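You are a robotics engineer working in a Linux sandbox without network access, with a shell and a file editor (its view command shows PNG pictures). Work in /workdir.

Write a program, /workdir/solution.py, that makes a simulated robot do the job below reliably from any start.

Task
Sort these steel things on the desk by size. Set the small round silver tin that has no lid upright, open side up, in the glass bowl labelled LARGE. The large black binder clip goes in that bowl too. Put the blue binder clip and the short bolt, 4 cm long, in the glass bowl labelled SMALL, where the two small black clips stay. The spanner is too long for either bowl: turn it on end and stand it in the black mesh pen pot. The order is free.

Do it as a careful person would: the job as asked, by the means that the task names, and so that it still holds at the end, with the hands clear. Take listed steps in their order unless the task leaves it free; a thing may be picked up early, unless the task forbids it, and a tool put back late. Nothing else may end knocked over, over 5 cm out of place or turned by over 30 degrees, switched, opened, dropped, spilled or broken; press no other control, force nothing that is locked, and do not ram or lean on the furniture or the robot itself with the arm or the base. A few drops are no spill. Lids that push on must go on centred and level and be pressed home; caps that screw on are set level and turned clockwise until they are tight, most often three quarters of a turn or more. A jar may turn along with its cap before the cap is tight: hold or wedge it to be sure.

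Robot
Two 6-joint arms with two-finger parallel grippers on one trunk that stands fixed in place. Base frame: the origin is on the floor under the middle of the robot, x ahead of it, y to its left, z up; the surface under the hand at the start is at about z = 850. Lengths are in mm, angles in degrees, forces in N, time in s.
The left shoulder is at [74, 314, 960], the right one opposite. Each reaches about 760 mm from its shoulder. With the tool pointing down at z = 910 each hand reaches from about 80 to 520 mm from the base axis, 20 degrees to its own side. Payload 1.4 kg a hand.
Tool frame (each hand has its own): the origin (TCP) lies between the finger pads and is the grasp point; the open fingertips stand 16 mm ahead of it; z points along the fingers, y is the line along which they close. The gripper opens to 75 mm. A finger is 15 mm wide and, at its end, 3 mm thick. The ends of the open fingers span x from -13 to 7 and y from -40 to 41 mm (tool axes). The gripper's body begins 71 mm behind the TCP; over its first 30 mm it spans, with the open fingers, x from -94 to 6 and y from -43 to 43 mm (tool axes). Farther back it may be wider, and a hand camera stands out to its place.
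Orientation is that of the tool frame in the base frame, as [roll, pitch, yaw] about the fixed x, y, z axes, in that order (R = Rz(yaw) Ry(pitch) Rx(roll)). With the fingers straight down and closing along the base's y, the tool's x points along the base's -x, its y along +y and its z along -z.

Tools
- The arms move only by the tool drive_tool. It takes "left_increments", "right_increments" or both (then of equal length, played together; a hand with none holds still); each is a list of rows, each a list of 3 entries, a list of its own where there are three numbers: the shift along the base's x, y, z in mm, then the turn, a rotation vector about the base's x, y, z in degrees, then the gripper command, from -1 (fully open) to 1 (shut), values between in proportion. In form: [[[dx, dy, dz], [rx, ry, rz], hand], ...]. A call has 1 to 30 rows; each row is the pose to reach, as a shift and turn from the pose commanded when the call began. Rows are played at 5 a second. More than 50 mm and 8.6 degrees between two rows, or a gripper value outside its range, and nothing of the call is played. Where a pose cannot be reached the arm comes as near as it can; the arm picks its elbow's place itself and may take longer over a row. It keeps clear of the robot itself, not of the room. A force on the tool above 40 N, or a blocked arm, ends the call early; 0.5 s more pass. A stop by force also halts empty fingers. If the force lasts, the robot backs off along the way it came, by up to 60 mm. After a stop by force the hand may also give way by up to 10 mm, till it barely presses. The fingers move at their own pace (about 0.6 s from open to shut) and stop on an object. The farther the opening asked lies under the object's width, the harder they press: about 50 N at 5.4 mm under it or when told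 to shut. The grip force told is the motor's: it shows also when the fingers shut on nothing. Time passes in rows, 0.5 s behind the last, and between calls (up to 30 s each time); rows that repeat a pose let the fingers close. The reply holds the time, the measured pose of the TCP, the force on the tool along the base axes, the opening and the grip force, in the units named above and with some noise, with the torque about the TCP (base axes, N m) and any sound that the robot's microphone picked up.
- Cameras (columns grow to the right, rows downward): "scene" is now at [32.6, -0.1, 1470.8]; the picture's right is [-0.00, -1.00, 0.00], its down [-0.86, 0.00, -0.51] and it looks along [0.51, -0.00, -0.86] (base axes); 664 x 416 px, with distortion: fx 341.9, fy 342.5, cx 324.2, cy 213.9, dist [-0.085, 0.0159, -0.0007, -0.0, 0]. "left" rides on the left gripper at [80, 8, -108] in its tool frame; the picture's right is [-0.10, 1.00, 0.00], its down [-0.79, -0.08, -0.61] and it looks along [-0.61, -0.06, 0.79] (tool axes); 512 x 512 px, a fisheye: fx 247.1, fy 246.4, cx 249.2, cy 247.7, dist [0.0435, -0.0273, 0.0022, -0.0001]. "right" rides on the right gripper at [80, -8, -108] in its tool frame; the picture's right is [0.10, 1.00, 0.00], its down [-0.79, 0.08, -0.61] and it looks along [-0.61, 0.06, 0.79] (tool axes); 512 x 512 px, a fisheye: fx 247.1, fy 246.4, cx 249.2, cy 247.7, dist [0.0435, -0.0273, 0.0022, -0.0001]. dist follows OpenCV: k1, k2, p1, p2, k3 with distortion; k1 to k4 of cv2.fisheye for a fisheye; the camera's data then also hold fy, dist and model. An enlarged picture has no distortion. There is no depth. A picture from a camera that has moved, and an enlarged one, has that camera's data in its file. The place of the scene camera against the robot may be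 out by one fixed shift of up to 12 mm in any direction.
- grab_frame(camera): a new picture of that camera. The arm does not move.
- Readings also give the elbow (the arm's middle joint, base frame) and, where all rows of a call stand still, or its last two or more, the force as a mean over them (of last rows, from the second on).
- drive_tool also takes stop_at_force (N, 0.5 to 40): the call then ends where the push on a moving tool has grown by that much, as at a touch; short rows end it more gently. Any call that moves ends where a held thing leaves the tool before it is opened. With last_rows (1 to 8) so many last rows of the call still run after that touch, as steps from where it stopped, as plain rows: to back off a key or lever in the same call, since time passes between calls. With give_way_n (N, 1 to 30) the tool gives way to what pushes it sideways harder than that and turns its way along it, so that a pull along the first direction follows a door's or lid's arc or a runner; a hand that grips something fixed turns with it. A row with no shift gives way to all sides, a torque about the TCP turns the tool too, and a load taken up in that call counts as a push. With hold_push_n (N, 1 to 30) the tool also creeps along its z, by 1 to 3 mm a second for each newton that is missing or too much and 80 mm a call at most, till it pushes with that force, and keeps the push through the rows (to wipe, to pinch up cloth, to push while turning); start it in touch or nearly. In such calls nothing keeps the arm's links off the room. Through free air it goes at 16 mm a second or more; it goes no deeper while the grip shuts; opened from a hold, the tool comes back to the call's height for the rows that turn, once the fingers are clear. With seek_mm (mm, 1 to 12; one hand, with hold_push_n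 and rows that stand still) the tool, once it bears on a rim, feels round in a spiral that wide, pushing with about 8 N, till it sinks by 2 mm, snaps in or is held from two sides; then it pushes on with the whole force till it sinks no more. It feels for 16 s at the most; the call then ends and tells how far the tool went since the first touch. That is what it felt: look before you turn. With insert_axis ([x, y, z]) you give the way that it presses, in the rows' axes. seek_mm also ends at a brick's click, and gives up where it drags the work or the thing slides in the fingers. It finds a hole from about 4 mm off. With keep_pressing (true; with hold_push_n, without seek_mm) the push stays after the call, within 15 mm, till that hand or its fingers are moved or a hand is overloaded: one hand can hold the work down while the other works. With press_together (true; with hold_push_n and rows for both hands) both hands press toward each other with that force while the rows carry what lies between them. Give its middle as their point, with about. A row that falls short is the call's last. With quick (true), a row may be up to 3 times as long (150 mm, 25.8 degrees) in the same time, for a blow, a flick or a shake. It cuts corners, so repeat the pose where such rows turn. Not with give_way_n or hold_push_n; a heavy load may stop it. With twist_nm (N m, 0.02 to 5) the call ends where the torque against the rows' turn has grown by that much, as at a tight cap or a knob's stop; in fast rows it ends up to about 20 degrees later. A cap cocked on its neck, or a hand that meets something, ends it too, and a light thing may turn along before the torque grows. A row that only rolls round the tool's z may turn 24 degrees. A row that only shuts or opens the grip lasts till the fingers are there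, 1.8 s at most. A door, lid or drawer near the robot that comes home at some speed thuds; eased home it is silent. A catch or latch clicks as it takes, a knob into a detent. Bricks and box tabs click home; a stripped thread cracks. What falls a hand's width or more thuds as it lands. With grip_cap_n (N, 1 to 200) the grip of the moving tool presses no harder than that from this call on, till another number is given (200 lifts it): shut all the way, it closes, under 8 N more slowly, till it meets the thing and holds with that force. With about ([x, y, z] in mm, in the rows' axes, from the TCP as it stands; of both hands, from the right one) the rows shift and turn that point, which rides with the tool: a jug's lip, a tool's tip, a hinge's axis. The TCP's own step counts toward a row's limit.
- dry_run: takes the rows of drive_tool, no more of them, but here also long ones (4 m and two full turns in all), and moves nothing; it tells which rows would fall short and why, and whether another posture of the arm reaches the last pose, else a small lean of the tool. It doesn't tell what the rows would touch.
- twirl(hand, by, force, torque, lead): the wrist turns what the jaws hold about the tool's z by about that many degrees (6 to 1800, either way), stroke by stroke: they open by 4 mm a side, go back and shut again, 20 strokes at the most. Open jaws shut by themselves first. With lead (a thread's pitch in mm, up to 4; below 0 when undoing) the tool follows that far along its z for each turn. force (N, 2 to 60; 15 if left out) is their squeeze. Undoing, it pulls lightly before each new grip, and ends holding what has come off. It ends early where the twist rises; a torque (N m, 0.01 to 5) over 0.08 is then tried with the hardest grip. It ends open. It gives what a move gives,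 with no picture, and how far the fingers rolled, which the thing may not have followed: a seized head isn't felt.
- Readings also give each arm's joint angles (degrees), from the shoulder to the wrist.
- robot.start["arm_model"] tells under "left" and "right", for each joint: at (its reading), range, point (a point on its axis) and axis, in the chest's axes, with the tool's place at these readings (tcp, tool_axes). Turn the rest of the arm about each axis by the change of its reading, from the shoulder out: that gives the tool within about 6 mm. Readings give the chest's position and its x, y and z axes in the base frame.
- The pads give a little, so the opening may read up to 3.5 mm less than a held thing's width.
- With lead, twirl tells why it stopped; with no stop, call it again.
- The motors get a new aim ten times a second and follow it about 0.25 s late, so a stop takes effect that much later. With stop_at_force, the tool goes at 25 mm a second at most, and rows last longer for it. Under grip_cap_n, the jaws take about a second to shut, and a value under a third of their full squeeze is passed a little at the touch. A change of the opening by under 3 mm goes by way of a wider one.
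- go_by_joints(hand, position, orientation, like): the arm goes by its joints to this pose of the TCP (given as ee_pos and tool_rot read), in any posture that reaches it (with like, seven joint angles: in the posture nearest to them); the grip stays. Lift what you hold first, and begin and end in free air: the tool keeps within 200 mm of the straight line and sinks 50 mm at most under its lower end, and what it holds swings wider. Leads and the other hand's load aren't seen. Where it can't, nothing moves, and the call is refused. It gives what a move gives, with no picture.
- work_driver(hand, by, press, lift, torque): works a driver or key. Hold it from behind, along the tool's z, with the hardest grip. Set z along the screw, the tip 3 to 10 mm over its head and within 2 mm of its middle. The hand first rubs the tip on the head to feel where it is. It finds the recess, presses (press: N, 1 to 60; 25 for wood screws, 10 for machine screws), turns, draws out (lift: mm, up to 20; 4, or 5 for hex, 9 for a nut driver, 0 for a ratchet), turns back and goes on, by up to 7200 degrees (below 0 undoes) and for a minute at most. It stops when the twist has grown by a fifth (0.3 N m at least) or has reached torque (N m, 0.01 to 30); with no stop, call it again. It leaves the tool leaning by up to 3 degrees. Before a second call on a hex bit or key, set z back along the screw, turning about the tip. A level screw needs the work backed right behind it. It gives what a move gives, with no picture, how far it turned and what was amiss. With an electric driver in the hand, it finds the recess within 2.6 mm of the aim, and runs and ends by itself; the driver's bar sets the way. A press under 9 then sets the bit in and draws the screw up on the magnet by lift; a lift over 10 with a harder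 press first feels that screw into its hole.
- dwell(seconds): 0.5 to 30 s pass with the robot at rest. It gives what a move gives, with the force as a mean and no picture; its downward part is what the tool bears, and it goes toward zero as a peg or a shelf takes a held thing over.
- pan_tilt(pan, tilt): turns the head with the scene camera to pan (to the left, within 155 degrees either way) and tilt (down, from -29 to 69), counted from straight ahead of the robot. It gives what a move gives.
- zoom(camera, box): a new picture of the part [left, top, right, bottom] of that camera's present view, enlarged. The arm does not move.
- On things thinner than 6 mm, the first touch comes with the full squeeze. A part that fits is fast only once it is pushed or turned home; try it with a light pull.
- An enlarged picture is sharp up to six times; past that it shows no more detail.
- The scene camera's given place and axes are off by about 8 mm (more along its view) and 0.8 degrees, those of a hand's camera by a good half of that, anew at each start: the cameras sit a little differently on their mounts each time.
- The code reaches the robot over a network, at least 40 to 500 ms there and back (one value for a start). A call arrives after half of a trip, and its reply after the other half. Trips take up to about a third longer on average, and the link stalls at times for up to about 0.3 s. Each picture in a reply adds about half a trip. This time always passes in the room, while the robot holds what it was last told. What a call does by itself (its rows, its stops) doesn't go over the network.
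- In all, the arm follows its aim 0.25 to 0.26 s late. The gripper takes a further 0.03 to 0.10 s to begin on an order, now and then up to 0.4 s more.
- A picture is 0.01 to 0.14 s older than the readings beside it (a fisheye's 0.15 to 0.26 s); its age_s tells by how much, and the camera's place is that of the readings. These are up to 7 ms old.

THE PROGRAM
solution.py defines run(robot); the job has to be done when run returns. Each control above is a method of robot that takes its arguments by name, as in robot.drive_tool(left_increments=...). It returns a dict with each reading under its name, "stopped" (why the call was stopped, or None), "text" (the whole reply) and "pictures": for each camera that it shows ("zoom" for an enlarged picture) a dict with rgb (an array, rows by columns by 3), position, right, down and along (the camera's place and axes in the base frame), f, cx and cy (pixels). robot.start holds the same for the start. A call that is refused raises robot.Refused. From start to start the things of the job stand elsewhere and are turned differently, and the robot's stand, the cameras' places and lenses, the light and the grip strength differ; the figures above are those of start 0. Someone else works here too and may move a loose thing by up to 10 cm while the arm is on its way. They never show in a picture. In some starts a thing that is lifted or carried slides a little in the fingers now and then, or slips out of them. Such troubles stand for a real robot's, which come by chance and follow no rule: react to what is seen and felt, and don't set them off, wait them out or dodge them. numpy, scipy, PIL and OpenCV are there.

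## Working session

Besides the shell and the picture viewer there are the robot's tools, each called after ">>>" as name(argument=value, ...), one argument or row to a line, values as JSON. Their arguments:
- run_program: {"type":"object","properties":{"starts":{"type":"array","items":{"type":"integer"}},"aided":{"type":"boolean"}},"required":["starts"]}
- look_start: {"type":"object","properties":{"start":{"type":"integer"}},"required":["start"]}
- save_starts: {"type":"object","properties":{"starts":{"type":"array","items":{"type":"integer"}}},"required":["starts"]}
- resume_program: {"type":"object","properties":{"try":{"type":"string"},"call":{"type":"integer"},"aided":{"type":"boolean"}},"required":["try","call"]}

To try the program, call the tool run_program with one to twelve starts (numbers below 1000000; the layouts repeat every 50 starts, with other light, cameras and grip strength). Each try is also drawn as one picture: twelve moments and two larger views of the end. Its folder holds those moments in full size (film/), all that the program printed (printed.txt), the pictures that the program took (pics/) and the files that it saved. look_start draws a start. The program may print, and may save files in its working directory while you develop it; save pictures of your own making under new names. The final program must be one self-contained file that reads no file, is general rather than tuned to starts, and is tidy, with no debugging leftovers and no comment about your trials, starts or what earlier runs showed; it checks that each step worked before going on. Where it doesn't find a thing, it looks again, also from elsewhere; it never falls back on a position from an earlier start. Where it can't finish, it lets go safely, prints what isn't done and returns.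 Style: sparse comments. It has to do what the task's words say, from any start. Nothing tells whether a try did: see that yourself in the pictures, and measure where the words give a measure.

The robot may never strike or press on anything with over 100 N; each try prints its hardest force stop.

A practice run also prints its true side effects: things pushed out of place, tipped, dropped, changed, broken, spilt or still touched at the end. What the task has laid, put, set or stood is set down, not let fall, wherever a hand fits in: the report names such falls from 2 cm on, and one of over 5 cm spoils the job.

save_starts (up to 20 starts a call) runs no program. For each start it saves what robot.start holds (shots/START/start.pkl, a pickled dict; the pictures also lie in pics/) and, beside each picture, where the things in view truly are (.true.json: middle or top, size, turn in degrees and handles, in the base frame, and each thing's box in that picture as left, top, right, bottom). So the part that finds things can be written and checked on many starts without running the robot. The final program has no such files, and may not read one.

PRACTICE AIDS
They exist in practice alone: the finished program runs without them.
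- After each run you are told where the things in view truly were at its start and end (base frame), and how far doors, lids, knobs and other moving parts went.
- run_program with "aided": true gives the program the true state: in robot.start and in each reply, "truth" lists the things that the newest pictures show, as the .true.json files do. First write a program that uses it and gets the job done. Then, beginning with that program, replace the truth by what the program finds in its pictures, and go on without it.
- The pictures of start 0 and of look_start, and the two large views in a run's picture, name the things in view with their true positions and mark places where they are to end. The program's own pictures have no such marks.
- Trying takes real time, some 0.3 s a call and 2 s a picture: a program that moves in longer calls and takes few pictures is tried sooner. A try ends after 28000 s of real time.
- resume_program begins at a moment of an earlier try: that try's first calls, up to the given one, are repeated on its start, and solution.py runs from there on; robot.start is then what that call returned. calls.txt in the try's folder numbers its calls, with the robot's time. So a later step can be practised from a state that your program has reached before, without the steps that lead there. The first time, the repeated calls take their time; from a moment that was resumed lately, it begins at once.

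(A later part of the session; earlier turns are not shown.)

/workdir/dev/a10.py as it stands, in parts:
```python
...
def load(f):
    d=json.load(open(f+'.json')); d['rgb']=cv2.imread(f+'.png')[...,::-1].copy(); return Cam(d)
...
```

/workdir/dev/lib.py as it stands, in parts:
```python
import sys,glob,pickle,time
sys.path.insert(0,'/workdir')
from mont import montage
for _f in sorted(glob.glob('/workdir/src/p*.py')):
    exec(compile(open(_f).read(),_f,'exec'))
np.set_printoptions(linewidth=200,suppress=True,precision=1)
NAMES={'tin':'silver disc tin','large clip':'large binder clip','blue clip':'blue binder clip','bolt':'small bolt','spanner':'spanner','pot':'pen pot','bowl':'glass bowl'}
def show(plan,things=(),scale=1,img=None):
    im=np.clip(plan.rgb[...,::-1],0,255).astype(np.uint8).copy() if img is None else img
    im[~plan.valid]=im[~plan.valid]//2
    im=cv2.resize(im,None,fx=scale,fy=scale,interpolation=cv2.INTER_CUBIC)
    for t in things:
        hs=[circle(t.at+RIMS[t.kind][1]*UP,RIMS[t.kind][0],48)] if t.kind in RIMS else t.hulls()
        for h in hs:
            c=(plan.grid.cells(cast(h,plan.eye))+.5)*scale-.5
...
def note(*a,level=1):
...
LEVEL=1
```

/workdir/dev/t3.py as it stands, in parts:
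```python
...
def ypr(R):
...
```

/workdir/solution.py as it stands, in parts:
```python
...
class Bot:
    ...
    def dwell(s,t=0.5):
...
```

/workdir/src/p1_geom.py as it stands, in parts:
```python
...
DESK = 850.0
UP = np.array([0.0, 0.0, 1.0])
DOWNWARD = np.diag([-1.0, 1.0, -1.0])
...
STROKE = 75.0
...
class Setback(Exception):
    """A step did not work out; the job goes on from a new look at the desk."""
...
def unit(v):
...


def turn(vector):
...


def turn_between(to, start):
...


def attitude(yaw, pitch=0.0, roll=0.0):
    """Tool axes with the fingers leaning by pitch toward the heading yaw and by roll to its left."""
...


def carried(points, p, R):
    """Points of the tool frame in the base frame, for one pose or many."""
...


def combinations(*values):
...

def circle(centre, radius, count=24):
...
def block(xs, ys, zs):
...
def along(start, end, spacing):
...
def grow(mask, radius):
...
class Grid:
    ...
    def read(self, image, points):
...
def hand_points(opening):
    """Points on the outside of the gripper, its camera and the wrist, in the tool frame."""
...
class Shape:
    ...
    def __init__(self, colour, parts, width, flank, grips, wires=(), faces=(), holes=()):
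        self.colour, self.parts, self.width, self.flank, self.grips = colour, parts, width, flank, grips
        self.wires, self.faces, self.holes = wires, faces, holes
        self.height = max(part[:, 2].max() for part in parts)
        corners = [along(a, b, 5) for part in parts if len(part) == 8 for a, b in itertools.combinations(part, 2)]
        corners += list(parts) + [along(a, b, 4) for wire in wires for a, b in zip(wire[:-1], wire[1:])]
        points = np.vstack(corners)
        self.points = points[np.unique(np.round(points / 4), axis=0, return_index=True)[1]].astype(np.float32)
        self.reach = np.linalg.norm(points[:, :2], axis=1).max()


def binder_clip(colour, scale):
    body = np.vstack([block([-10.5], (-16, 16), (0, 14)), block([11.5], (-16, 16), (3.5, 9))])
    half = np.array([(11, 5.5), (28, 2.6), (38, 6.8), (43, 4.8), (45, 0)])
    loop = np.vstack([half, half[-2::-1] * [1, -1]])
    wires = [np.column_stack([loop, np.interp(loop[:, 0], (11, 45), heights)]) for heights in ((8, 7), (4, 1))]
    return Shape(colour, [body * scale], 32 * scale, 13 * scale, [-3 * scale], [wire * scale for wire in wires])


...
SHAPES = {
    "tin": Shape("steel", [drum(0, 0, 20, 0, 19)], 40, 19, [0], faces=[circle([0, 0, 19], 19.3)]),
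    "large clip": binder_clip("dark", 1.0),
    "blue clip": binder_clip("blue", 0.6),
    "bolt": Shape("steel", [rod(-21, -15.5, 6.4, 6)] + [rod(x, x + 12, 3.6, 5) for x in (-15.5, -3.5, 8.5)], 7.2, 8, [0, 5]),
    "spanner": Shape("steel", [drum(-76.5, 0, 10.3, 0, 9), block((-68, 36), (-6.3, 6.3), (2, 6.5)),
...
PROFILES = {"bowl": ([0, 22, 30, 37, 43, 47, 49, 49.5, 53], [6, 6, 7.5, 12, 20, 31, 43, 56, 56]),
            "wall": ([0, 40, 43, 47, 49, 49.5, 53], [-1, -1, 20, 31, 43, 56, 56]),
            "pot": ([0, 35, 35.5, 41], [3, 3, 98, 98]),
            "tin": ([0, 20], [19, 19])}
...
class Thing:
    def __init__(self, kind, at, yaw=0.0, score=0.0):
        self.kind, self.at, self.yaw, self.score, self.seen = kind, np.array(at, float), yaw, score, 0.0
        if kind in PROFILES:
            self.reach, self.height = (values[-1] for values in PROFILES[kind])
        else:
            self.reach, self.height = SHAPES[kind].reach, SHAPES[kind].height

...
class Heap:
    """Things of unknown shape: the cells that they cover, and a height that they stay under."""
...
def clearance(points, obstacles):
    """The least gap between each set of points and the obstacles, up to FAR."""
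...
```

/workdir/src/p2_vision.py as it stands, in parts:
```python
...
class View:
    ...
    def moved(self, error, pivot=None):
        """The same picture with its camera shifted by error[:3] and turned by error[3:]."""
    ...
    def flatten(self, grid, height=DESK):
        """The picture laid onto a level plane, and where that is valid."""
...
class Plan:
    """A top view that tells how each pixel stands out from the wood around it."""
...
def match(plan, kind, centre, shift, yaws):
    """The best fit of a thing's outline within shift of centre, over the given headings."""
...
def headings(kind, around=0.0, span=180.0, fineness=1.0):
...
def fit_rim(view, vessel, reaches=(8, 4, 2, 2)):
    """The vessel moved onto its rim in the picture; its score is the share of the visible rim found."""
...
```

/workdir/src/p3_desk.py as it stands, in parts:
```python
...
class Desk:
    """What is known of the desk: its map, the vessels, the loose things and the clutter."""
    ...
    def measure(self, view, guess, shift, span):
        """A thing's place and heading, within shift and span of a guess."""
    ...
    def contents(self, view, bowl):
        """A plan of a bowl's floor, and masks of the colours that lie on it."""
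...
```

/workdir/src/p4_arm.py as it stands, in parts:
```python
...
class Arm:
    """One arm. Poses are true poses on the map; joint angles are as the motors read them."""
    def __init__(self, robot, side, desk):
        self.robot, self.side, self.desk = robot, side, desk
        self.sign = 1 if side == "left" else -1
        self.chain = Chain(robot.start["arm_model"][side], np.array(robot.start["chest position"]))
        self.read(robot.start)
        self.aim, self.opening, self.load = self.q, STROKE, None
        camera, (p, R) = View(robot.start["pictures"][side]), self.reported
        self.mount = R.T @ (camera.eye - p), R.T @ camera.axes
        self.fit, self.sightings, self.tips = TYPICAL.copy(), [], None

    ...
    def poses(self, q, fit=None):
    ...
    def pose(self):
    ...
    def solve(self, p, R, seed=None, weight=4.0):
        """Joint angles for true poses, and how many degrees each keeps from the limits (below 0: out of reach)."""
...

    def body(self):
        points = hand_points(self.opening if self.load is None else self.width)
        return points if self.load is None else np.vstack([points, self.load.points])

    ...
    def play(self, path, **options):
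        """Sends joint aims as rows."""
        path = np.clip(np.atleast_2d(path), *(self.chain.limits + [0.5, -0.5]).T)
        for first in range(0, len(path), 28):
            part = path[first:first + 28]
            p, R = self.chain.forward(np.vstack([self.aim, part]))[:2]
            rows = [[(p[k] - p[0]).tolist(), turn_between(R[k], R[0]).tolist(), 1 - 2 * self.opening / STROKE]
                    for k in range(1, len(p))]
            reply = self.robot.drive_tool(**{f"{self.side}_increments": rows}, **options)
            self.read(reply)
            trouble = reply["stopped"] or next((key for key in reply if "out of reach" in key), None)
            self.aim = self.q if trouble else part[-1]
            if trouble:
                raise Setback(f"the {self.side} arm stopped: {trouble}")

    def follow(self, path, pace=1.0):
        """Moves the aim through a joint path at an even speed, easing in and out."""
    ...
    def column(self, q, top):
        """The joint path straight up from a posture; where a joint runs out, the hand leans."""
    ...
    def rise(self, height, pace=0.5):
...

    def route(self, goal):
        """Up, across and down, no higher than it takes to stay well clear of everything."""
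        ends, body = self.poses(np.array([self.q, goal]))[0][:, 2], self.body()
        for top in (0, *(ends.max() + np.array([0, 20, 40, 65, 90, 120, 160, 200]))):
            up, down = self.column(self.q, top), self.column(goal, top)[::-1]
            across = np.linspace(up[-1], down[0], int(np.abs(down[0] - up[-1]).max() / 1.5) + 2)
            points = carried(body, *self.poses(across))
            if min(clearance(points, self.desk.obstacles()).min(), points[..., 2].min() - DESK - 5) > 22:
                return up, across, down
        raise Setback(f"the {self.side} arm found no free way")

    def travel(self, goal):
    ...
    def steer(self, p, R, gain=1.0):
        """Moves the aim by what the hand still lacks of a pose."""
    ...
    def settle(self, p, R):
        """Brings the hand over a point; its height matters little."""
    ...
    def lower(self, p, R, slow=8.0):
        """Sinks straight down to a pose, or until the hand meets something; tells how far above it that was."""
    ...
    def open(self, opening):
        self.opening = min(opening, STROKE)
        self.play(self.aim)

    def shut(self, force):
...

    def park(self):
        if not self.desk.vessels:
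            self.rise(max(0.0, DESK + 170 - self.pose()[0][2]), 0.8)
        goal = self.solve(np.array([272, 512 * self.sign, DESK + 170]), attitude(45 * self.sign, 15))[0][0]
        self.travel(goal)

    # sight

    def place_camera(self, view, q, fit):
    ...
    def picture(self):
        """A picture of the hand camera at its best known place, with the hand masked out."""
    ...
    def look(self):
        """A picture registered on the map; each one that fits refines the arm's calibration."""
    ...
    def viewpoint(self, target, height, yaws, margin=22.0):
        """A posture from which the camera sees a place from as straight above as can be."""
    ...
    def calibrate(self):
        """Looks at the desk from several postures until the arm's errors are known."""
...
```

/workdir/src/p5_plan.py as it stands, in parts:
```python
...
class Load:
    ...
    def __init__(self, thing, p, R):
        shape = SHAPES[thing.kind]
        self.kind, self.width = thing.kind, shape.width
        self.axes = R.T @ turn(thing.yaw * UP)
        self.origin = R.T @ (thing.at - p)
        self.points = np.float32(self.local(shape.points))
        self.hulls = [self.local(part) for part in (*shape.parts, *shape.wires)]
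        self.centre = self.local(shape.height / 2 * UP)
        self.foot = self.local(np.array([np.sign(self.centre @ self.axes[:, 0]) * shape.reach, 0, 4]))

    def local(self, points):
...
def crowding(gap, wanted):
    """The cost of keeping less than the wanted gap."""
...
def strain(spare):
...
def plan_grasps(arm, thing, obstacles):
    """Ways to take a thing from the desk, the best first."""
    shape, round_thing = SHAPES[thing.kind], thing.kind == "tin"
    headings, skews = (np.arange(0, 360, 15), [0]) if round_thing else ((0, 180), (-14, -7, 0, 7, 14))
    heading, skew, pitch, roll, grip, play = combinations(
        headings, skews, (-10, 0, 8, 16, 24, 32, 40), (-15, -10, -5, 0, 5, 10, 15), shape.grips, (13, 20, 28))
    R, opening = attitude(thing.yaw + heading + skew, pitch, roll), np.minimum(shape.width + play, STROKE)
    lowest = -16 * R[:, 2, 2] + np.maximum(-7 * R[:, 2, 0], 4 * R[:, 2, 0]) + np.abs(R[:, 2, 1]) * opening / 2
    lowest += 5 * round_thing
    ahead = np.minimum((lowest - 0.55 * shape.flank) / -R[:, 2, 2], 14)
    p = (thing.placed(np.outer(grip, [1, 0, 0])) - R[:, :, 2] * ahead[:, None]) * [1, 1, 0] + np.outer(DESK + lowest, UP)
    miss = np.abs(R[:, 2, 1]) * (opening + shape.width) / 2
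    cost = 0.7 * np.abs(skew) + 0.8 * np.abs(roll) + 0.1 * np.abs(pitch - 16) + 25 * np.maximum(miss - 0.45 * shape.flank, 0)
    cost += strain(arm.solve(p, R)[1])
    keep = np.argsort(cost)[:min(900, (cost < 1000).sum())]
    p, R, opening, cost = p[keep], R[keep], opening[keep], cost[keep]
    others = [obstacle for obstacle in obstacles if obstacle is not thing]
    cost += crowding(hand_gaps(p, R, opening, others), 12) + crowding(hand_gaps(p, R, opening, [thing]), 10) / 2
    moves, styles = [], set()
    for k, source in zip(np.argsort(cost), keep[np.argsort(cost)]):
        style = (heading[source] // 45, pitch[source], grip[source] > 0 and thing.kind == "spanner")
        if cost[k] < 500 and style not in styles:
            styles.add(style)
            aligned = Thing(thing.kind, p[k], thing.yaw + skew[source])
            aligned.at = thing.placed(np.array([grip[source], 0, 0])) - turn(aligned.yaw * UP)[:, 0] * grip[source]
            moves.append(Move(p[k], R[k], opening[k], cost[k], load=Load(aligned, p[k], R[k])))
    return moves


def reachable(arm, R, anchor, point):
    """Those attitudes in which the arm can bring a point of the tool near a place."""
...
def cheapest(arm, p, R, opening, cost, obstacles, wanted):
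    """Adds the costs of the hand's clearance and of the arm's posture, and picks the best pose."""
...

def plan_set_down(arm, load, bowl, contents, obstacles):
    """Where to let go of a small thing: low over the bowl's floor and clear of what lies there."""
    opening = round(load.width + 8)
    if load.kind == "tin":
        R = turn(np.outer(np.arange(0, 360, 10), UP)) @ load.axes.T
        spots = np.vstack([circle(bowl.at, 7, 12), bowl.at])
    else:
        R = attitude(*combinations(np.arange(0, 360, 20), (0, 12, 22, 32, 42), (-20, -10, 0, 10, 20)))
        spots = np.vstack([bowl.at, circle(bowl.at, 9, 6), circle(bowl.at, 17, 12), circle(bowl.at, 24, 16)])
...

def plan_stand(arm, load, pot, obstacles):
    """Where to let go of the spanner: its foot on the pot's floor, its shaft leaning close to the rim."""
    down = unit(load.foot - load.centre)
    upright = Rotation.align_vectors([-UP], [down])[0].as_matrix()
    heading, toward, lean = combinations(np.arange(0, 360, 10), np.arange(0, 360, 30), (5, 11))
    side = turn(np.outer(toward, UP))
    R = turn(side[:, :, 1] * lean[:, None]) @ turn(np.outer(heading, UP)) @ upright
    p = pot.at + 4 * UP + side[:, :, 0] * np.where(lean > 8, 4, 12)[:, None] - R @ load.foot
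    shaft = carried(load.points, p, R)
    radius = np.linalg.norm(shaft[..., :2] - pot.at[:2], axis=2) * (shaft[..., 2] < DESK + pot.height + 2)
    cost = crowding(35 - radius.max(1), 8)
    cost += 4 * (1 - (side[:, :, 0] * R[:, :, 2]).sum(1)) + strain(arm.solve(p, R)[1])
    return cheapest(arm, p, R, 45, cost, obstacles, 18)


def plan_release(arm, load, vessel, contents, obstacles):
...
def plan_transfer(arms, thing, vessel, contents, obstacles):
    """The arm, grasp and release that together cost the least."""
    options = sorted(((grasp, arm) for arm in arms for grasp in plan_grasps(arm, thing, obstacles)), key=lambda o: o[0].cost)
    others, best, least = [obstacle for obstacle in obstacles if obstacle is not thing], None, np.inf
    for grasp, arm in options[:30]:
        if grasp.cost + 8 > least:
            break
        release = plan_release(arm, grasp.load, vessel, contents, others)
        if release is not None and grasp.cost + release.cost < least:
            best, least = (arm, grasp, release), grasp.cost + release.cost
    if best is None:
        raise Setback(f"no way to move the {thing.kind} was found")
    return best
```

```bash
cd /workdir; python3 - <<'EOF'
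s=open('src/p5_plan.py').read()
a=s.index("def plan_set_down("); b=s.index("def plan_stand(")
s=s[:a]+'''def room_opposite(arm, bowl, spots, obstacles):
    """For each spot in a bowl, what it would cost to lay a clip on the far side of the floor from it."""
    costs = []
    for away in unit(bowl.at - spots):
        heading = np.degrees(np.arctan2(away[1], away[0]))
        R = attitude(*combinations(heading + np.array([-25, 0, 25, 155, 180, 205]), (0, 12, 22, 32, 42), (-10, 0, 10)))
        p = bowl.at + 21 * away + 19 * UP - 14 * R[:, :, 2]
        move = cheapest(arm, p, R, 38, np.zeros(len(p)), obstacles, 8)
        costs.append(25 if move is None else min(move.cost / 2, 25))
    return np.array(costs)


def plan_set_down(arm, load, bowl, contents, obstacles):
    """Where to let go of a small thing: low over the bowl's floor and clear of what lies there."""
    opening = round(load.width + 6)
    obstacles = [Thing("wall", bowl.at), *(obstacle for obstacle in obstacles if obstacle is not bowl)]
    if load.kind == "tin":
        R = turn(np.outer(np.arange(0, 360, 10), UP)) @ load.axes.T
        spots = circle(bowl.at, 10.5, 12)
        if bowl.spot_costs is None:
            bowl.spot_costs = room_opposite(arm, bowl, spots, obstacles)
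        cost = bowl.spot_costs
    else:
        R = attitude(*combinations(np.arange(0, 360, 20), (0, 12, 22, 32, 42), (-20, -10, 0, 10, 20)))
        spots = np.vstack([bowl.at, circle(bowl.at, 9, 6), circle(bowl.at, 16, 12), circle(bowl.at, 22, 16), circle(bowl.at, 26, 16)])
        cost = 0.15 * np.linalg.norm(spots - bowl.at, axis=1)
    R = reachable(arm, R, load.centre, bowl.at + 15 * UP)
    if not len(R):
        return None
    R, spots, cost = np.repeat(R, len(spots), 0), np.tile(spots, (len(R), 1)), np.tile(cost, len(R))
    tips = block((-4, 7), np.outer((-1, 1), (load.width / 2, opening / 2 + 3)).ravel(), [16])
    p, solid = spots - R @ load.centre, load.solid
    points = carried(np.vstack([solid, tips, load.points[::3]]), p, R)
    radius = np.linalg.norm(points[..., :2] - np.float32(bowl.at[:2]), axis=2)
    lift = (DESK + np.interp(radius, *PROFILES["bowl"]) - points[..., 2]).max(1) + 1.5
    points[..., 2] += lift[:, None]
    beside = clearance(points[:, :len(solid) + len(tips)] * np.float32([1, 1, 0]) + np.float32(DESK + 8) * np.float32(UP), contents)
    for _ in range(5):
        step = np.clip(1.5 * (1 - clearance(points, contents)), 0, 6)
        lift, points[..., 2] = lift + step, points[..., 2] + step[:, None]
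    p, near = p + lift[:, None] * UP, clearance(points, contents)
    fall = (p + R @ load.centre)[:, 2] - DESK - 7.5 - SHAPES[load.kind].height / 2
    cost = cost + fall + 2 * np.maximum(fall - 10, 0) + 20 * np.abs(R[:, 2, 1]) + crowding(49 - radius.max(1), 6)
    cost += 2 * np.maximum(7 - beside, 0) + 15 * (beside < 1) + 0.6 * np.maximum(7 - near, 0) + 1000 * (near < 0)
    move = cheapest(arm, p, R, opening, cost, obstacles, 10)
    if move is not None:  #D
        k = np.abs(p - move.p).sum(1).argmin(); move.info = (fall[k], beside[k], near[k], *(spots[k] - bowl.at)[:2])  #D
    return move


'''+s[b:]
s=s.replace("        self.points = np.float32(self.local(shape.points))\n","        self.points = np.float32(self.local(shape.points))\n        self.solid = self.points[shape.solid][::2]\n")
s=s.replace("    lowest += 5 * round_thing\n","    lowest += 7 * round_thing\n")
s=s.replace('''    for grasp, arm in options[:30]:
        if grasp.cost + 8 > least:
''','''    for count, (grasp, arm) in enumerate(options[:40]):
        if grasp.cost + 2 * count + 5 > least:
''')
open('src/p5_plan.py','w').write(s)
s=open('src/p1_geom.py').read()
s=s.replace('''        corners += list(parts) + [along(a, b, 4) for wire in wires for a, b in zip(wire[:-1], wire[1:])]
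        points = np.vstack(corners)
        self.points = points[np.unique(np.round(points / 4), axis=0, return_index=True)[1]].astype(np.float32)
''','''        body = np.vstack(corners + parts)
        points = np.vstack([body] + [along(a, b, 4) for wire in wires for a, b in zip(wire[:-1], wire[1:])])
        kept = np.unique(np.round(points / 4), axis=0, return_index=True)[1]
        self.points, self.solid = points[kept], kept < len(body)
''')
s=s.replace("self.kind, self.at, self.yaw, self.score, self.seen = kind, np.array(at, float), yaw, score, 0.0\n","self.kind, self.at, self.yaw, self.score, self.seen = kind, np.array(at, float), yaw, score, 0.0\n        self.spot_costs = None\n")
open('src/p1_geom.py','w').write(s)
EOF
python3 dev/t3.py 0 1 2 3 4 5 6 7 8 9 > v/t3a.txt & python3 dev/t3.py 10 11 12 13 14 15 16 17 18 19 > v/t3b.txt; wait; cat v/t3a.txt v/t3b.txt | grep -v -e '^blue' -e '^bolt' -e '^spanner'
```

```text
-- 0 {'right': [541, -74], 'left': [548, 189], 'pot': [503, 60]}
tin        l g    0 (-61, 16, 0) 68.0 r   15 (-30, 16, 0) gap 4 1.8 25.0 25.0 -9.1 5.2 t 0.5
large clip l g    2 (49, 40, 0) 60.0 r   57 (-40, 42, 0) gap 9 18.7 1.0 1.5 15.6 -15.6 t 10.8
-- 1 {'right': [540, -270], 'left': [549, 126], 'pot': [570, -10]}
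tin        l g    0 (-95, 16, 0) 68.0 r   15 (-30, 16, 0) gap 4 1.8 25.0 25.0 -9.1 5.2 t 0.6
large clip l g    2 (-34, 40, 0) 60.0 r   57 (-40, 42, 0) gap 9 18.7 1.0 1.5 15.6 -15.6 t 5.4
-- 2 {'right': [530, -229], 'left': [613, 110], 'pot': [613, -45]}
tin        l g    2 (76, 32, 0) 60.0 r   37 (-30, 32, 0) gap 5 1.8 25.0 25.0 9.1 -5.2 t 0.6
large clip l g    1 (11, 24, 0) 60.0 r  110 (-20, 32, 0) gap 8 19.8 -17.0 1.5 0.0 0.0 t 2.7
-- 3 {'right': [578, -250], 'left': [594, 156], 'pot': [626, 6]}
tin        l g    1 (-69, 24, 0) 60.0 r   30 (0, 24, 0) gap 9 1.8 25.0 25.0 10.5 0.0 t 0.6
large clip l g    2 (-45, 40, 0) 60.0 r   94 (0, 22, 0) gap 5 29.8 3.0 1.0 -22.0 0.0 t 7.3
-- 4 {'right': [660, -234], 'left': [650, 170], 'pot': [634, 23]}
tin        l g    2 (-10, 40, 0) 68.0 r   98 (-30, 40, 0) gap 0 1.8 25.0 25.0 9.1 -5.2 t 0.9
large clip l g    2 (-27, 32, 0) 60.0 r  110 (-20, 32, 0) gap 8 19.6 -17.0 2.7 0.0 0.0 t 2.6
-- 5 {'right': [524, -163], 'left': [534, 82], 'pot': [560, -30]}
tin        l g    0 (-92, 16, 0) 60.0 r   15 (-30, 16, 0) gap 4 1.8 25.0 25.0 -9.1 5.2 t 0.6
large clip l g    2 (-45, 0, 0) 60.0 r  101 (80, 0, -10) gap 5 20.2 -6.5 3.5 0.0 -22.0 t 4.2
-- 6 {'right': [581, -201], 'left': [570, 112], 'pot': [622, -29]}
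tin        l g    1 (42, 24, 0) 68.0 r   20 (-60, 24, 0) gap 9 1.8 25.0 25.0 5.2 -9.1 t 0.5
large clip l g    5 (-80, 24, 5) 52.0 r   87 (-60, 12, 10) gap 4 25.1 2.0 1.0 -8.4 20.3 t 2.7
-- 7 {'right': [519, -60], 'left': [570, 242], 'pot': [495, 102]}
tin        l g    0 (94, 16, 0) 60.0 r   15 (-30, 16, 0) gap 4 1.8 25.0 25.0 -9.1 5.2 t 0.5
large clip l g    4 (5, -10, 0) 52.0 r   93 (100, 0, -10) gap 4 16.7 -4.0 1.1 8.4 -20.3 t 6.7
-- 8 {'right': [643, -197], 'left': [600, 262], 'pot': [588, 43]}
tin        l g    1 (61, 24, 0) 60.0 r   22 (-55, 24, 0) gap 8 1.8 25.0 25.0 5.2 -9.1 t 0.6
large clip l g    2 (-38, 40, 0) 60.0 r   72 (80, 42, -10) gap 5 20.7 2.0 3.0 9.9 24.0 t 8.4
-- 9 {'right': [535, -181], 'left': [550, 155], 'pot': [566, -49]}
tin        l g    0 (-85, 16, 0) 68.0 r   15 (30, 16, 0) gap 4 1.8 25.0 25.0 -9.1 -5.2 t 0.5
large clip l g    2 (-24, 40, 0) 60.0 r   87 (-120, 0, 20) gap 6 23.8 1.0 1.0 20.3 8.4 t 3.1
-- 10 {'right': [580, -247], 'left': [621, 245], 'pot': [539, 65]}
tin        l g    2 (-50, 32, 0) 68.0 r   38 (-55, 32, 0) gap 4 1.8 25.0 25.0 5.2 -9.1 t 0.6
large clip l g    0 (-75, 16, 0) 60.0 r   99 (-80, 0, 20) gap 5 28.0 1.5 1.0 0.0 22.0 t 5.9
-- 11 {'right': [538, -176], 'left': [577, 115], 'pot': [600, -17]}
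tin        l g    1 (-45, 24, 0) 68.0 r   23 (20, 24, 0) gap 7 1.8 25.0 25.0 9.1 5.2 t 0.4
large clip l g    1 (23, 8, 0) 60.0 r   93 (40, 12, -10) gap 5 17.4 -6.5 1.8 -8.0 -13.9 t 6.2
-- 12 {'right': [659, -263], 'left': [576, 231], 'pot': [515, 23]}
tin        l g    0 (67, 16, 0) 68.0 r   15 (-30, 16, 0) gap 4 1.8 25.0 25.0 -9.1 5.2 t 0.6
large clip l g    2 (-56, 0, 0) 52.0 r   95 (100, 0, -10) gap 5 19.8 -3.5 3.2 8.4 -20.3 t 8.6
-- 13 {'right': [543, -58], 'left': [536, 186], 'pot': [539, 70]}
tin        l g    0 (79, 16, 0) 68.0 r   15 (-30, 16, 0) gap 4 1.8 25.0 25.0 -9.1 5.2 t 0.5
large clip l g   26 (-7, 40, -5) 45.0 r  103 (40, 32, 0) gap 8 17.2 -17.0 1.0 0.0 0.0 t 4.6
-- 14 {'right': [591, -309], 'left': [515, 112], 'pot': [566, -61]}
tin        l g    0 (-16, 16, 0) 68.0 r   15 (-30, 16, 0) gap 4 1.8 25.0 25.0 -9.1 5.2 t 0.5
large clip l g    2 (-51, 40, 0) 60.0 r   57 (-40, 42, 0) gap 9 18.7 1.0 1.5 15.6 -15.6 t 8.0
-- 15 {'right': [615, -236], 'left': [567, 166], 'pot': [619, -72]}
tin        l g    0 (-33, 16, 0) 60.0 r   15 (30, 16, 0) gap 4 1.8 25.0 25.0 -9.1 -5.2 t 0.5
large clip l g    2 (-11, 40, 0) 60.0 r   87 (-120, 0, 20) gap 6 23.8 1.0 1.0 20.3 8.4 t 4.9
-- 16 {'right': [528, -260], 'left': [520, 106], 'pot': [580, -86]}
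tin        l g    1 (-6, 24, 0) 68.0 r   12 (-105, 24, 0) gap 6 1.8 25.0 25.0 -5.2 -9.1 t 0.7
large clip l g    2 (-72, 0, 0) 60.0 r   70 (-120, 0, 0) gap 4 17.3 1.0 1.5 8.4 20.3 t 7.1
-- 17 {'right': [606, -268], 'left': [573, 293], 'pot': [606, -21]}
tin        l g    0 (8, 16, 0) 68.0 r   15 (-60, 16, 0) gap 4 1.8 25.0 25.0 -5.2 9.1 t 0.5
large clip l g    3 (88, 40, 0) 60.0 r   57 (-60, 42, 0) gap 8 18.5 1.0 1.0 8.4 -20.3 t 15.4
-- 18 {'right': [584, -174], 'left': [619, 156], 'pot': [623, -3]}
tin        l g    2 (-56, 32, 0) 60.0 r   37 (-30, 32, 0) gap 5 1.8 25.0 25.0 9.1 -5.2 t 0.8
large clip l g    0 (61, 16, 0) 52.0 r  106 (-40, 32, 0) gap 12 19.4 -17.0 1.0 4.5 -7.8 t 7.9
-- 19 {'right': [514, -254], 'left': [543, 225], 'pot': [494, -33]}
tin        l g    0 (13, 16, 0) 60.0 r   15 (30, 16, 0) gap 4 1.8 25.0 25.0 -9.1 -5.2 t 0.7
large clip l g    2 (15, 0, 0) 52.0 r   80 (-120, 0, 0) gap 10 16.9 -7.0 1.1 8.0 13.9 t 10.8
```

```bash
cd /workdir; cat v/t3a.txt v/t3b.txt | grep  -e '^blue' -e '^bolt' -e '^spanner' | awk '{g=$0; sub(/.* g +/,"",g); r=$0; sub(/.* r +/,"",r); if (g+0>8 || r+0>30 || /FAIL/ || (/spanner/ && r+0>3)) print}'
```

```text
spanner    l g    0 (-88, 16, 0) 40.6 r   11 (-30, 95, 0) gap 12 t 1.0
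spanner    l g    0 (70, 16, 0) 40.6 r   11 (-30, 95, 0) gap 12 t 1.1
spanner    l g    2 (-66, 32, 0) 40.6 r   22 (-150, -58, 11) gap 18 t 1.5
spanner    l g    0 (65, 16, 0) 40.6 r   11 (-30, 95, 0) gap 12 t 1.1
blue clip  r g    4 (-88, 16, 0) 47.2 r   33 (0, 32, 0) gap 4 9.7 2.7 4.9 -9.0 0.0 t 2.5
bolt       r g    0 (67, 16, 0) 35.2 r   32 (0, 32, 20) gap 5 10.4 6.9 7.2 0.0 26.0 t 3.6
spanner    l g    2 (-90, 32, 0) 40.6 r    8 (90, -58, -11) gap 22 t 1.4
spanner    r g    0 (82, 16, 0) 40.6 r   11 (30, 95, 0) gap 12 t 1.1
spanner    l g    0 (-63, 16, 0) 40.6 r   11 (-30, 95, 0) gap 12 t 1.4
spanner    l g    0 (-96, 16, 0) 40.6 r   11 (-130, -63, 2) gap 13 t 1.1
bolt       r g   21 (-86, 0, 15) 20.2 r   27 (20, 42, 0) gap 10 7.7 3.6 3.6 24.0 9.9 t 3.3
spanner    r g    0 (85, 16, 0) 40.6 r   11 (0, 95, 0) gap 12 t 1.1
spanner    l g    0 (-87, 16, 0) 40.6 r   11 (-30, 95, 0) gap 12 t 1.0
bolt       r g    1 (14, 8, 0) 35.2 r   45 (0, 42, 0) gap 12 9.1 0.3 0.7 22.0 0.0 t 4.5
spanner    l g    0 (-88, 16, 0) 32.6 r   11 (-30, 95, 0) gap 12 t 1.3
bolt       r g    2 (96, 32, 0) 35.2 r   33 (0, 22, 0) gap 4 3.5 1.1 1.1 -16.0 0.0 t 17.5
spanner    l g    0 (-82, 16, 0) 40.6 r   11 (-140, -63, -2) gap 13 t 0.9
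bolt       r g    1 (-51, 24, 0) 35.2 r   31 (0, 22, 0) gap 5 5.8 1.6 3.3 -16.0 0.0 t 14.8
spanner    l g    1 (-26, 24, 0) 40.6 r    6 (-150, -66, 5) gap 22 t 1.5
spanner    r g    1 (105, 24, 0) 40.6 r    5 (-90, -66, 5) gap 22 t 1.6
bolt       r g    1 (15, 24, 0) 27.2 r   44 (20, 22, 0) gap 10 8.1 -0.5 1.0 -9.0 0.0 t 6.3
spanner    r g    1 (92, 24, 0) 40.6 r    7 (140, -64, -11) gap 22 t 1.2
spanner    l g    0 (-109, 16, 0) 40.6 r   11 (-30, 95, 0) gap 12 t 0.9
```

```bash
cd /workdir; python3 - <<'EOF'
s=open('src/p5_plan.py').read()
a=s.index("    fall = (p + R @ load.centre)"); b=s.index("    move = cheapest(arm, p, R, opening, cost, obstacles, 10)")
s=s[:a]+'''    floor = DESK + np.interp(np.linalg.norm(spots - bowl.at, axis=1) + 6, *PROFILES["bowl"])
    fall = (p + R @ load.centre)[:, 2] - floor - 1.5 - SHAPES[load.kind].height / 2
    cost = cost + fall + 2 * np.maximum(fall - 16, 0) + 20 * np.abs(R[:, 2, 1]) + crowding(49 - radius.max(1), 6)
    wanted = 3 if load.kind == "large clip" else 8
    cost += 4 * np.maximum(wanted - beside, 0) + 0.8 * np.maximum(wanted - near, 0) + 1000 * (near < 0)
'''+s[b:]
s=s.replace("0.1 * np.abs(pitch - 16)",'0.1 * np.abs(pitch - (6 if thing.kind == "spanner" else 16))')
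s=s.replace('''        style = (heading[source] // 45, pitch[source], grip[source] > 0 and thing.kind == "spanner")''','''        style = (0 if round_thing else heading[source], pitch[source], grip[source] > 0)''')
s=s.replace("    cost += strain(arm.solve(p, R)[1])\n    keep","    cost += strain(arm.solve(p, R)[1]) + 2 * (0 < grip) * (grip < 10)\n    keep")
s=s.replace("grasp.cost + 2 * count + 5 > least","grasp.cost + count + 4 > least")
s=s.replace("        if bowl.spot_costs is None:\n            bowl.spot_costs = room_opposite(arm, bowl, spots, obstacles)\n        cost = bowl.spot_costs\n","        cost = room_opposite(arm, bowl, spots, obstacles)\n")
s=s.replace('''        p = bowl.at + 21 * away + 19 * UP - 14 * R[:, :, 2]''','''        p = bowl.at + 18 * away + 28 * UP - 14 * R[:, :, 2]''')
open('src/p5_plan.py','w').write(s)
s=open('src/p1_geom.py').read()
s=s.replace("        self.spot_costs = None\n","").replace("13 * scale, [-3 * scale]","13 * scale, [-3 * scale, 3.5 * scale]")
open('src/p1_geom.py','w').write(s)
s=open('src/p4_arm.py').read()
s=s.replace('''            if min(clearance(points, self.desk.obstacles()).min(), points[..., 2].min() - DESK - 5) > 22:
''','''            if clearance(points, self.desk.obstacles()).min() > 22 and points[..., 2].min() > DESK + least:
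''')
s=s.replace('''        for top in (0, *(ends.max()''','''        least = 112 if self.load is None and np.abs(goal - self.q).max() > 12 else 30
        for top in (0, *(ends.max()''')
s=s.replace("hand_points(self.opening if self.load is None else self.width)","hand_points(round(self.width))")
s=s.replace('''    def park(self):
        if not self.desk.vessels:''','''    def park(self):
        if self.parked:
            return
        if not self.desk.vessels:''')
s=s.replace('''        self.travel(goal)

    # sight''','''        self.travel(goal)
        self.parked = True

    # sight''')
s=s.replace("        self.aim, self.opening, self.load = self.q, STROKE, None\n","        self.aim, self.opening, self.load, self.parked = self.q, STROKE, None, False\n")
s=s.replace('''        """Sends joint aims as rows."""
''','''        """Sends joint aims as rows."""
        self.parked = False
''')
open('src/p4_arm.py','w').write(s)
EOF
cat > src/p6_job.py <<'EOF'


# ---------------------------------------------------------------- the job

GOALS = {"tin": "LARGE", "large clip": "LARGE", "blue clip": "SMALL", "bolt": "SMALL", "spanner": "pot"}
SQUEEZE = {"tin": 25, "large clip": 30, "blue clip": 25, "bolt": 35, "spanner": 200}
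ATTEMPTS = 5


class Job:
    def __init__(self, robot):
        self.robot, self.desk = robot, Desk(robot)
        self.arms = {side: Arm(robot, side, self.desk) for side in ("left", "right")}
        self.places, self.contents, self.done = {}, {}, set()
        self.attempts = dict.fromkeys(GOALS, 0)

    def use(self, arm):
        """Gives one arm the desk to itself."""
        for other in self.arms.values():
            if other is not arm:
                other.park()
        return arm

    def survey(self):
        self.use(None)
        self.desk.survey()
        self.done -= set(self.desk.things)
        truth_check(self)  #D

    def prepare(self):
        """Calibrates the arms and tells the bowls apart: SMALL is the one that holds the black clips."""
        black = {}
        for side, arm in self.arms.items():
            if arm.tips is None:
                self.use(arm).calibrate()
            black[side] = self.inspect(side)["dark"]
        small, large = sorted(black, key=black.get, reverse=True)
        self.places = {"SMALL": small, "LARGE": large, "pot": "pot"}

    def track(self, view, place):
        """Updates a vessel's place from a hand picture."""
        known = self.desk.vessels[place]
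        found = fit_rim(view, known)
        note("  rim", place, (found.at - known.at)[:2].round(1), round(found.score, 2), round(found.seen, 2))  #D
        if found.seen > 0.3 and found.score < 0.35:
            raise Setback(f"the {known.kind} has been moved")
        if found.seen > 0.3:
            known.at = found.at

    def inspect(self, place):
        """Looks into a bowl from above, notes what lies in it and tells the area of each colour."""
        arm, bowl = self.use(self.arms[place]), self.desk.vessels[place]
        arm.open(STROKE)
        q = arm.viewpoint(bowl.at, 170, np.arange(-140, 141, 20))
        if q is None:
            raise Setback("no view into a bowl was found")
        arm.travel(q)
        view = arm.look()
        self.track(view, place)
        plan, masks = self.desk.contents(view, bowl)
        bodies = cv2.morphologyEx(np.uint8(masks["dark"] | masks["blue"]), cv2.MORPH_OPEN, np.ones((7, 7))) > 0
        areas = {colour: (masks[colour] & bodies).sum() * plan.grid.step ** 2 for colour in ("dark", "blue")}
        self.contents[place] = [Heap(plan.grid, bodies | (masks["steel"] & grow(bodies, 10 / plan.grid.step)), 18)]
        lowered = view.moved(np.pad(-6.5 * UP, (0, 3)))
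        floor = Plan(plan.grid, *lowered.flatten(plan.grid), lowered.eye)
        for kind in ("tin", "bolt"):
            if kind in self.done and self.places[GOALS[kind]] == place:
                thing = match(floor, kind, bowl.at, 28, headings(kind))
                thing.at = thing.at + 6.5 * UP
                self.contents[place].append(thing)
                areas[kind] = thing.score
                note("  in bowl", kind, (thing.at - bowl.at).round(1), round(thing.score, 2))  #D
        note("  inspect", place, areas)  #D
        keep("inspect", view, plan, masks, self.contents[place])  #D
        return areas

    def check_surroundings(self, view, point, target=None):
        """Makes sure that what stands near a point is still where the map has it."""
        for place, vessel in self.desk.vessels.items():
            if np.linalg.norm(vessel.at - point) < 220:
                fit = fit_rim(view, vessel)
                if fit.seen > 0.5 and fit.score < 0.2:
                    raise Setback(f"a {vessel.kind} has been moved")
        for thing in self.desk.things.values():
            if thing is not target and np.linalg.norm(thing.at - point) < 150 + thing.reach:
                fit = self.desk.measure(view, thing, 5, 5)
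                note("  near", thing.kind, round(fit.score, 2), round(fit.seen, 2))  #D
                if fit.seen > 0.8 and fit.score < 0.12:
                    raise Setback(f"the {thing.kind} has been moved")

    def hover(self, arm, move, height):
        """Brings the hand over a pose, as low as is safe, and looks."""
        q = arm.solve(move.p, move.R)[0][0]
        for extra in (0, 15, 30, 50, 75):
            above = arm.column(q, move.p[2] + height + extra)[-1]
            if clearance(carried(arm.body(), *arm.poses(above)), self.desk.obstacles())[0] > 13:
                break
        self.use(arm).travel(above)
        return arm.look()

    def pick(self, kind):
        desk, place = self.desk, self.places[GOALS[kind]]
        arms = [self.arms[place]] if place in self.arms else self.arms.values()
        for _ in range(3):
            thing = desk.things[kind]
            arm, grasp, release = plan_transfer(arms, thing, desk.vessels[place], self.contents.get(place), desk.obstacles())
            note("pick", kind, arm.side, describe(grasp), "->", describe(release))  #D
            self.use(arm).open(grasp.opening)
            view = self.hover(arm, grasp, 42)
            seen = desk.measure(view, thing, 16, 14)
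            note("  seen", (seen.at - thing.at)[:2].round(1), round(seen.yaw - thing.yaw, 1), round(seen.score, 2), round(seen.seen, 2))  #D
            keep("hover", view, seen)  #D
            if seen.score < 0.8 * LEAST_FIT[kind]:
                raise Setback(f"the {kind} is not where it was")
            self.check_surroundings(view, thing.at, thing)
            desk.things[kind] = seen
            if np.linalg.norm(seen.at - thing.at) < 6 and abs(seen.yaw - thing.yaw) < 8:
                break
        else:
            raise Setback(f"the {kind} could not be pinned down")
        twist = turn((seen.yaw - thing.yaw) * UP)
        p, R = seen.at + twist @ (grasp.p - thing.at), twist @ grasp.R
        arm.settle(p, R)
        feel = 0 if kind == "tin" else 5
        short = arm.lower(p - feel * UP, R, 6 + feel) - feel
        at, _ = arm.pose()
        note("  down", round(short, 1), (at - p).round(1))  #D
        if short > 4.5:
            raise Setback(f"the fingers met something over the {kind}")
        arm.shut(SQUEEZE[kind])
        note("  width", arm.width)  #D
        if not -4.5 < arm.width - grasp.load.width < 5.5:
            arm.open(grasp.opening)
            raise Setback(f"the grip on the {kind} failed")
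        arm.load = grasp.load
        del desk.things[kind]
        arm.rise(30, 0.3)
        self.check_grip(arm)
        return arm

    def check_grip(self, arm):
        if not arm.holding():
            raise Setback(f"the {arm.load.kind} has slipped")

    def deliver(self, arm):
        desk, load, place = self.desk, arm.load, self.places[GOALS[arm.load.kind]]
        vessel = desk.vessels[place]
        release = plan_release(arm, load, vessel, self.contents.get(place), desk.obstacles())
        if release is None:
            raise Setback(f"no way to set the {load.kind} down was found")
        before = vessel.at
        bottom = carried(arm.body(), release.p, release.R)[:, 2].min()
        view = self.hover(arm, release, DESK + vessel.height + 24 - bottom)
        self.check_grip(arm)
        self.track(view, place)
        keep("over", view)  #D
        p = release.p + vessel.at - before
        arm.settle(p, release.R)
        feel = 6 if place == "pot" else 0
        short = arm.lower(p - feel * UP, release.R, 6 + feel) - feel
        note("  set", describe(release), round(short, 1), (arm.pose()[0] - p).round(1), turn_between(arm.pose()[1], release.R).round(1), arm.width)  #D
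        self.check_grip(arm)
        if short > 14:
            raise Setback(f"the {load.kind} met something on its way down")
        arm.open(arm.width + 3.5)
        arm.open(release.opening)
        arm.load = None
        self.done.add(load.kind)
        if place == "pot":
            arm.back_off(60)
            arm.rise(40)
        else:
            arm.climb(DESK + vessel.height + 40)
            self.inspect(place)

    def recover(self):
        """Gets the hands out of wherever they are; what is still held stays held."""
        for arm in self.arms.values():
            if not arm.parked:
                arm.read(self.robot.dwell(seconds=0.5))
                if arm.load is not None and not arm.holding():
                    arm.load = None
                arm.climb(arm.pose()[0][2] + 60)
                if arm.load is None:
                    arm.open(STROKE)

    def next_step(self):
        """Does the next transfer; false when nothing more can be done."""
        arm = next((arm for arm in self.arms.values() if arm.load is not None), None)
        if arm is None:
            kinds = [kind for kind in GOALS if kind in self.desk.things and self.attempts[kind] < ATTEMPTS]
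            if not kinds:
                return False
            self.attempts[kinds[0]] += 1
            arm = self.pick(kinds[0])
        self.deliver(arm)
        return True

    def run(self):
        for _ in range(12):
            try:
                self.recover()
                self.survey()
                if not self.places:
                    self.prepare()
                if not self.next_step():
                    break
                while self.next_step():
                    pass
            except (Setback, self.robot.Refused) as trouble:
                print(f"Trying again: {trouble}.")
        for kind in GOALS.keys() - self.done:
            print(f"Not done: the {kind}.")


def run(robot):
    robot = Recorder(robot)  #D
    Job(robot).run()
    robot.finish()  #D
EOF
python3 - <<'EOF'
s=open('/workdir/src/p4_arm.py').read()
s=s.replace('''    def route(self, goal):''','''    def climb(self, top):
        """Rises straight up out of a tight place, in steps that are corrected sideways."""
        p, R = self.pose()
        for step in (6, 10, 14):
            self.steer(np.append(p[:2], min(self.pose()[0][2] + step, top)), R)
        self.rise(max(top - self.pose()[0][2], 0.0))

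    def back_off(self, distance):
        p, R = self.pose()
        self.follow(self.solve(p - np.outer(np.arange(10, distance + 1, 10), R[:, 2]), R, self.q, 1.0)[0] + self.aim - self.q, 0.3)

    def route(self, goal):''')
s=s.replace('''    def body(self):''','''    def holding(self):
        return -5 < self.width - self.load.width < 6

    def body(self):''')
s=s.replace('''        self.opening = min(opening, STROKE)
        self.play(self.aim)
''','''        if self.opening != opening:
            self.opening = opening
            self.play(self.aim)
''')
open('/workdir/src/p4_arm.py','w').write(s)
EOF
cat > dev/devhead.py <<'EOF'


# ---- development only
import pickle, time, traceback, os
_LOG = open('dev.txt', 'w'); _KEPT = []; _REC = []; _T0 = time.process_time()
np.set_printoptions(linewidth=200, suppress=True, precision=1)
def note(*a, level=1):
    print(('#%d ' % len(_REC)) + ' ' * 6 * (level - 1), *a, file=_LOG, flush=True)
def describe(m):
    a = Rotation.from_matrix(m.R @ DOWNWARD).as_euler('ZXY', degrees=True)
    return 'c%.0f ypr(%.0f %.0f %.0f) o%.0f' % (m.cost, a[0], -a[2], a[1], m.opening) + (' gap%.0f' % m.gap if hasattr(m, 'gap') else '') + (' ' + str(np.array(m.info)) if hasattr(m, 'info') else '')
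def keep(tag, view, *more):
    v = copy.copy(view); v.rgb = cv2.imencode('.png', view.rgb)[1]; v.bright = None; v.blind = np.packbits(v.blind > 0)
    _KEPT.append((tag, len(_REC), vars(v), [vars(m) if isinstance(m, Thing) else None for m in more]))
def truth_check(job):
    note('survey', {k: v.at[:2].round().tolist() for k, v in job.desk.vessels.items()}, {k: (v.at[:2].round().tolist(), round(float(v.yaw)), round(v.score, 2)) for k, v in job.desk.things.items()})
class Recorder:
    def __init__(s, robot):
        s.r = robot; s.start = robot.start; s.Refused = robot.Refused
        import builtins
        def pr(*a, **k):
            builtins.print(*a, **k)
            if 'file' not in k: builtins.print('#%d !!' % len(_REC), *a, file=_LOG, flush=True)
        globals()['print'] = pr
    def __getattr__(s, name):
        def call(**k):
            try: r = getattr(s.r, name)(**k)
            except s.Refused as e:
                _REC.append((name, k, str(e))); raise
            c = {a: b for a, b in r.items() if a != 'pictures'}
            c['pictures'] = {a: {**p, 'rgb': cv2.imencode('.png', p['rgb'])[1]} for a, p in r.get('pictures', {}).items()}
            _REC.append((name, k, c)); return r
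        return call
    def finish(s):
        note('cpu', round(time.process_time() - _T0), 'clock', [r[2].get('clock') for r in _REC if isinstance(r[2], dict) and 'clock' in r[2]][-1])
        pickle.dump((s.start, _REC, _KEPT), open('rec.pkl', 'wb'))
_run = run
def run(robot):
    try: _run(robot)
    except Exception:
        note(traceback.format_exc()); pickle.dump((robot.start, _REC, _KEPT), open('rec.pkl', 'wb')); raise
EOF
cat > build.py <<'EOF'
import glob,sys,re
s=''.join(open(f).read() for f in sorted(glob.glob('/workdir/src/p*.py')))
if 'final' in sys.argv: s=''.join(l for l in s.splitlines(True) if not l.rstrip().endswith('#D'))
else: s+=open('/workdir/dev/devhead.py').read()
compile(s,'solution.py','exec'); open('/workdir/solution.py','w').write(s); print(len(s.splitlines()),'lines')
EOF
python3 build.py; python3 dev/t3.py 0 2 4 5 | grep -v -e '^blue' -e '^bolt'
```

```text
1547 lines
-- 0 {'right': [541, -74], 'left': [548, 189], 'pot': [503, 60]}
tin        l g    1 (-31, 24, 0) 60.0 r    5 (-90, 24, 0) gap 9 1.8 25.0 25.0 0.0 -10.5 t 0.5
large clip l g    4 (49, 40, 0) 60.0 r   30 (40, 42, 0) gap 11 17.1 1.5 2.5 18.4 18.4 t 6.8
spanner    l g    0 (-88, 8, 0) 40.6 r    0 (0, 93, 0) gap 19 t 0.7
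-- 2 {'right': [530, -229], 'left': [613, 110], 'pot': [613, -45]}
tin        l g    2 (76, 32, 0) 60.0 r   24 (-50, 32, 0) gap 4 1.8 25.0 25.0 5.2 -9.1 t 1.2
large clip l g    2 (11, 16, 0) 60.0 r   65 (-80, 12, 20) gap 4 19.2 0.5 2.0 9.9 24.0 t 2.2
spanner    r g    4 (-66, 8, 5) 40.6 r    0 (60, 93, 0) gap 25 t 1.4
-- 4 {'right': [660, -234], 'left': [650, 170], 'pot': [634, 23]}
tin        l g    2 (-10, 40, 0) 68.0 r   98 (-30, 40, 0) gap 0 1.8 25.0 25.0 9.1 -5.2 t 1.2
large clip l g    4 (-27, 40, 0) 60.0 r   73 (-20, 32, 0) gap 3 21.9 1.5 1.5 -20.3 8.4 t 1.6
spanner    l g    3 (-90, 32, 0) 40.6 r    8 (90, -58, -11) gap 22 t 1.1
-- 5 {'right': [524, -163], 'left': [534, 82], 'pot': [560, -30]}
tin        l g    1 (-2, 24, 0) 68.0 r    6 (0, 24, 0) gap 9 1.8 25.0 25.0 10.5 0.0 t 0.8
large clip l g    6 (-45, 0, 0) 60.0 r   36 (40, 0, -10) gap 5 16.0 2.5 2.0 -18.4 -18.4 t 5.0
spanner    l g    0 (-98, 8, 0) 40.6 r    0 (0, 87, 0) gap 20 t 0.9
```

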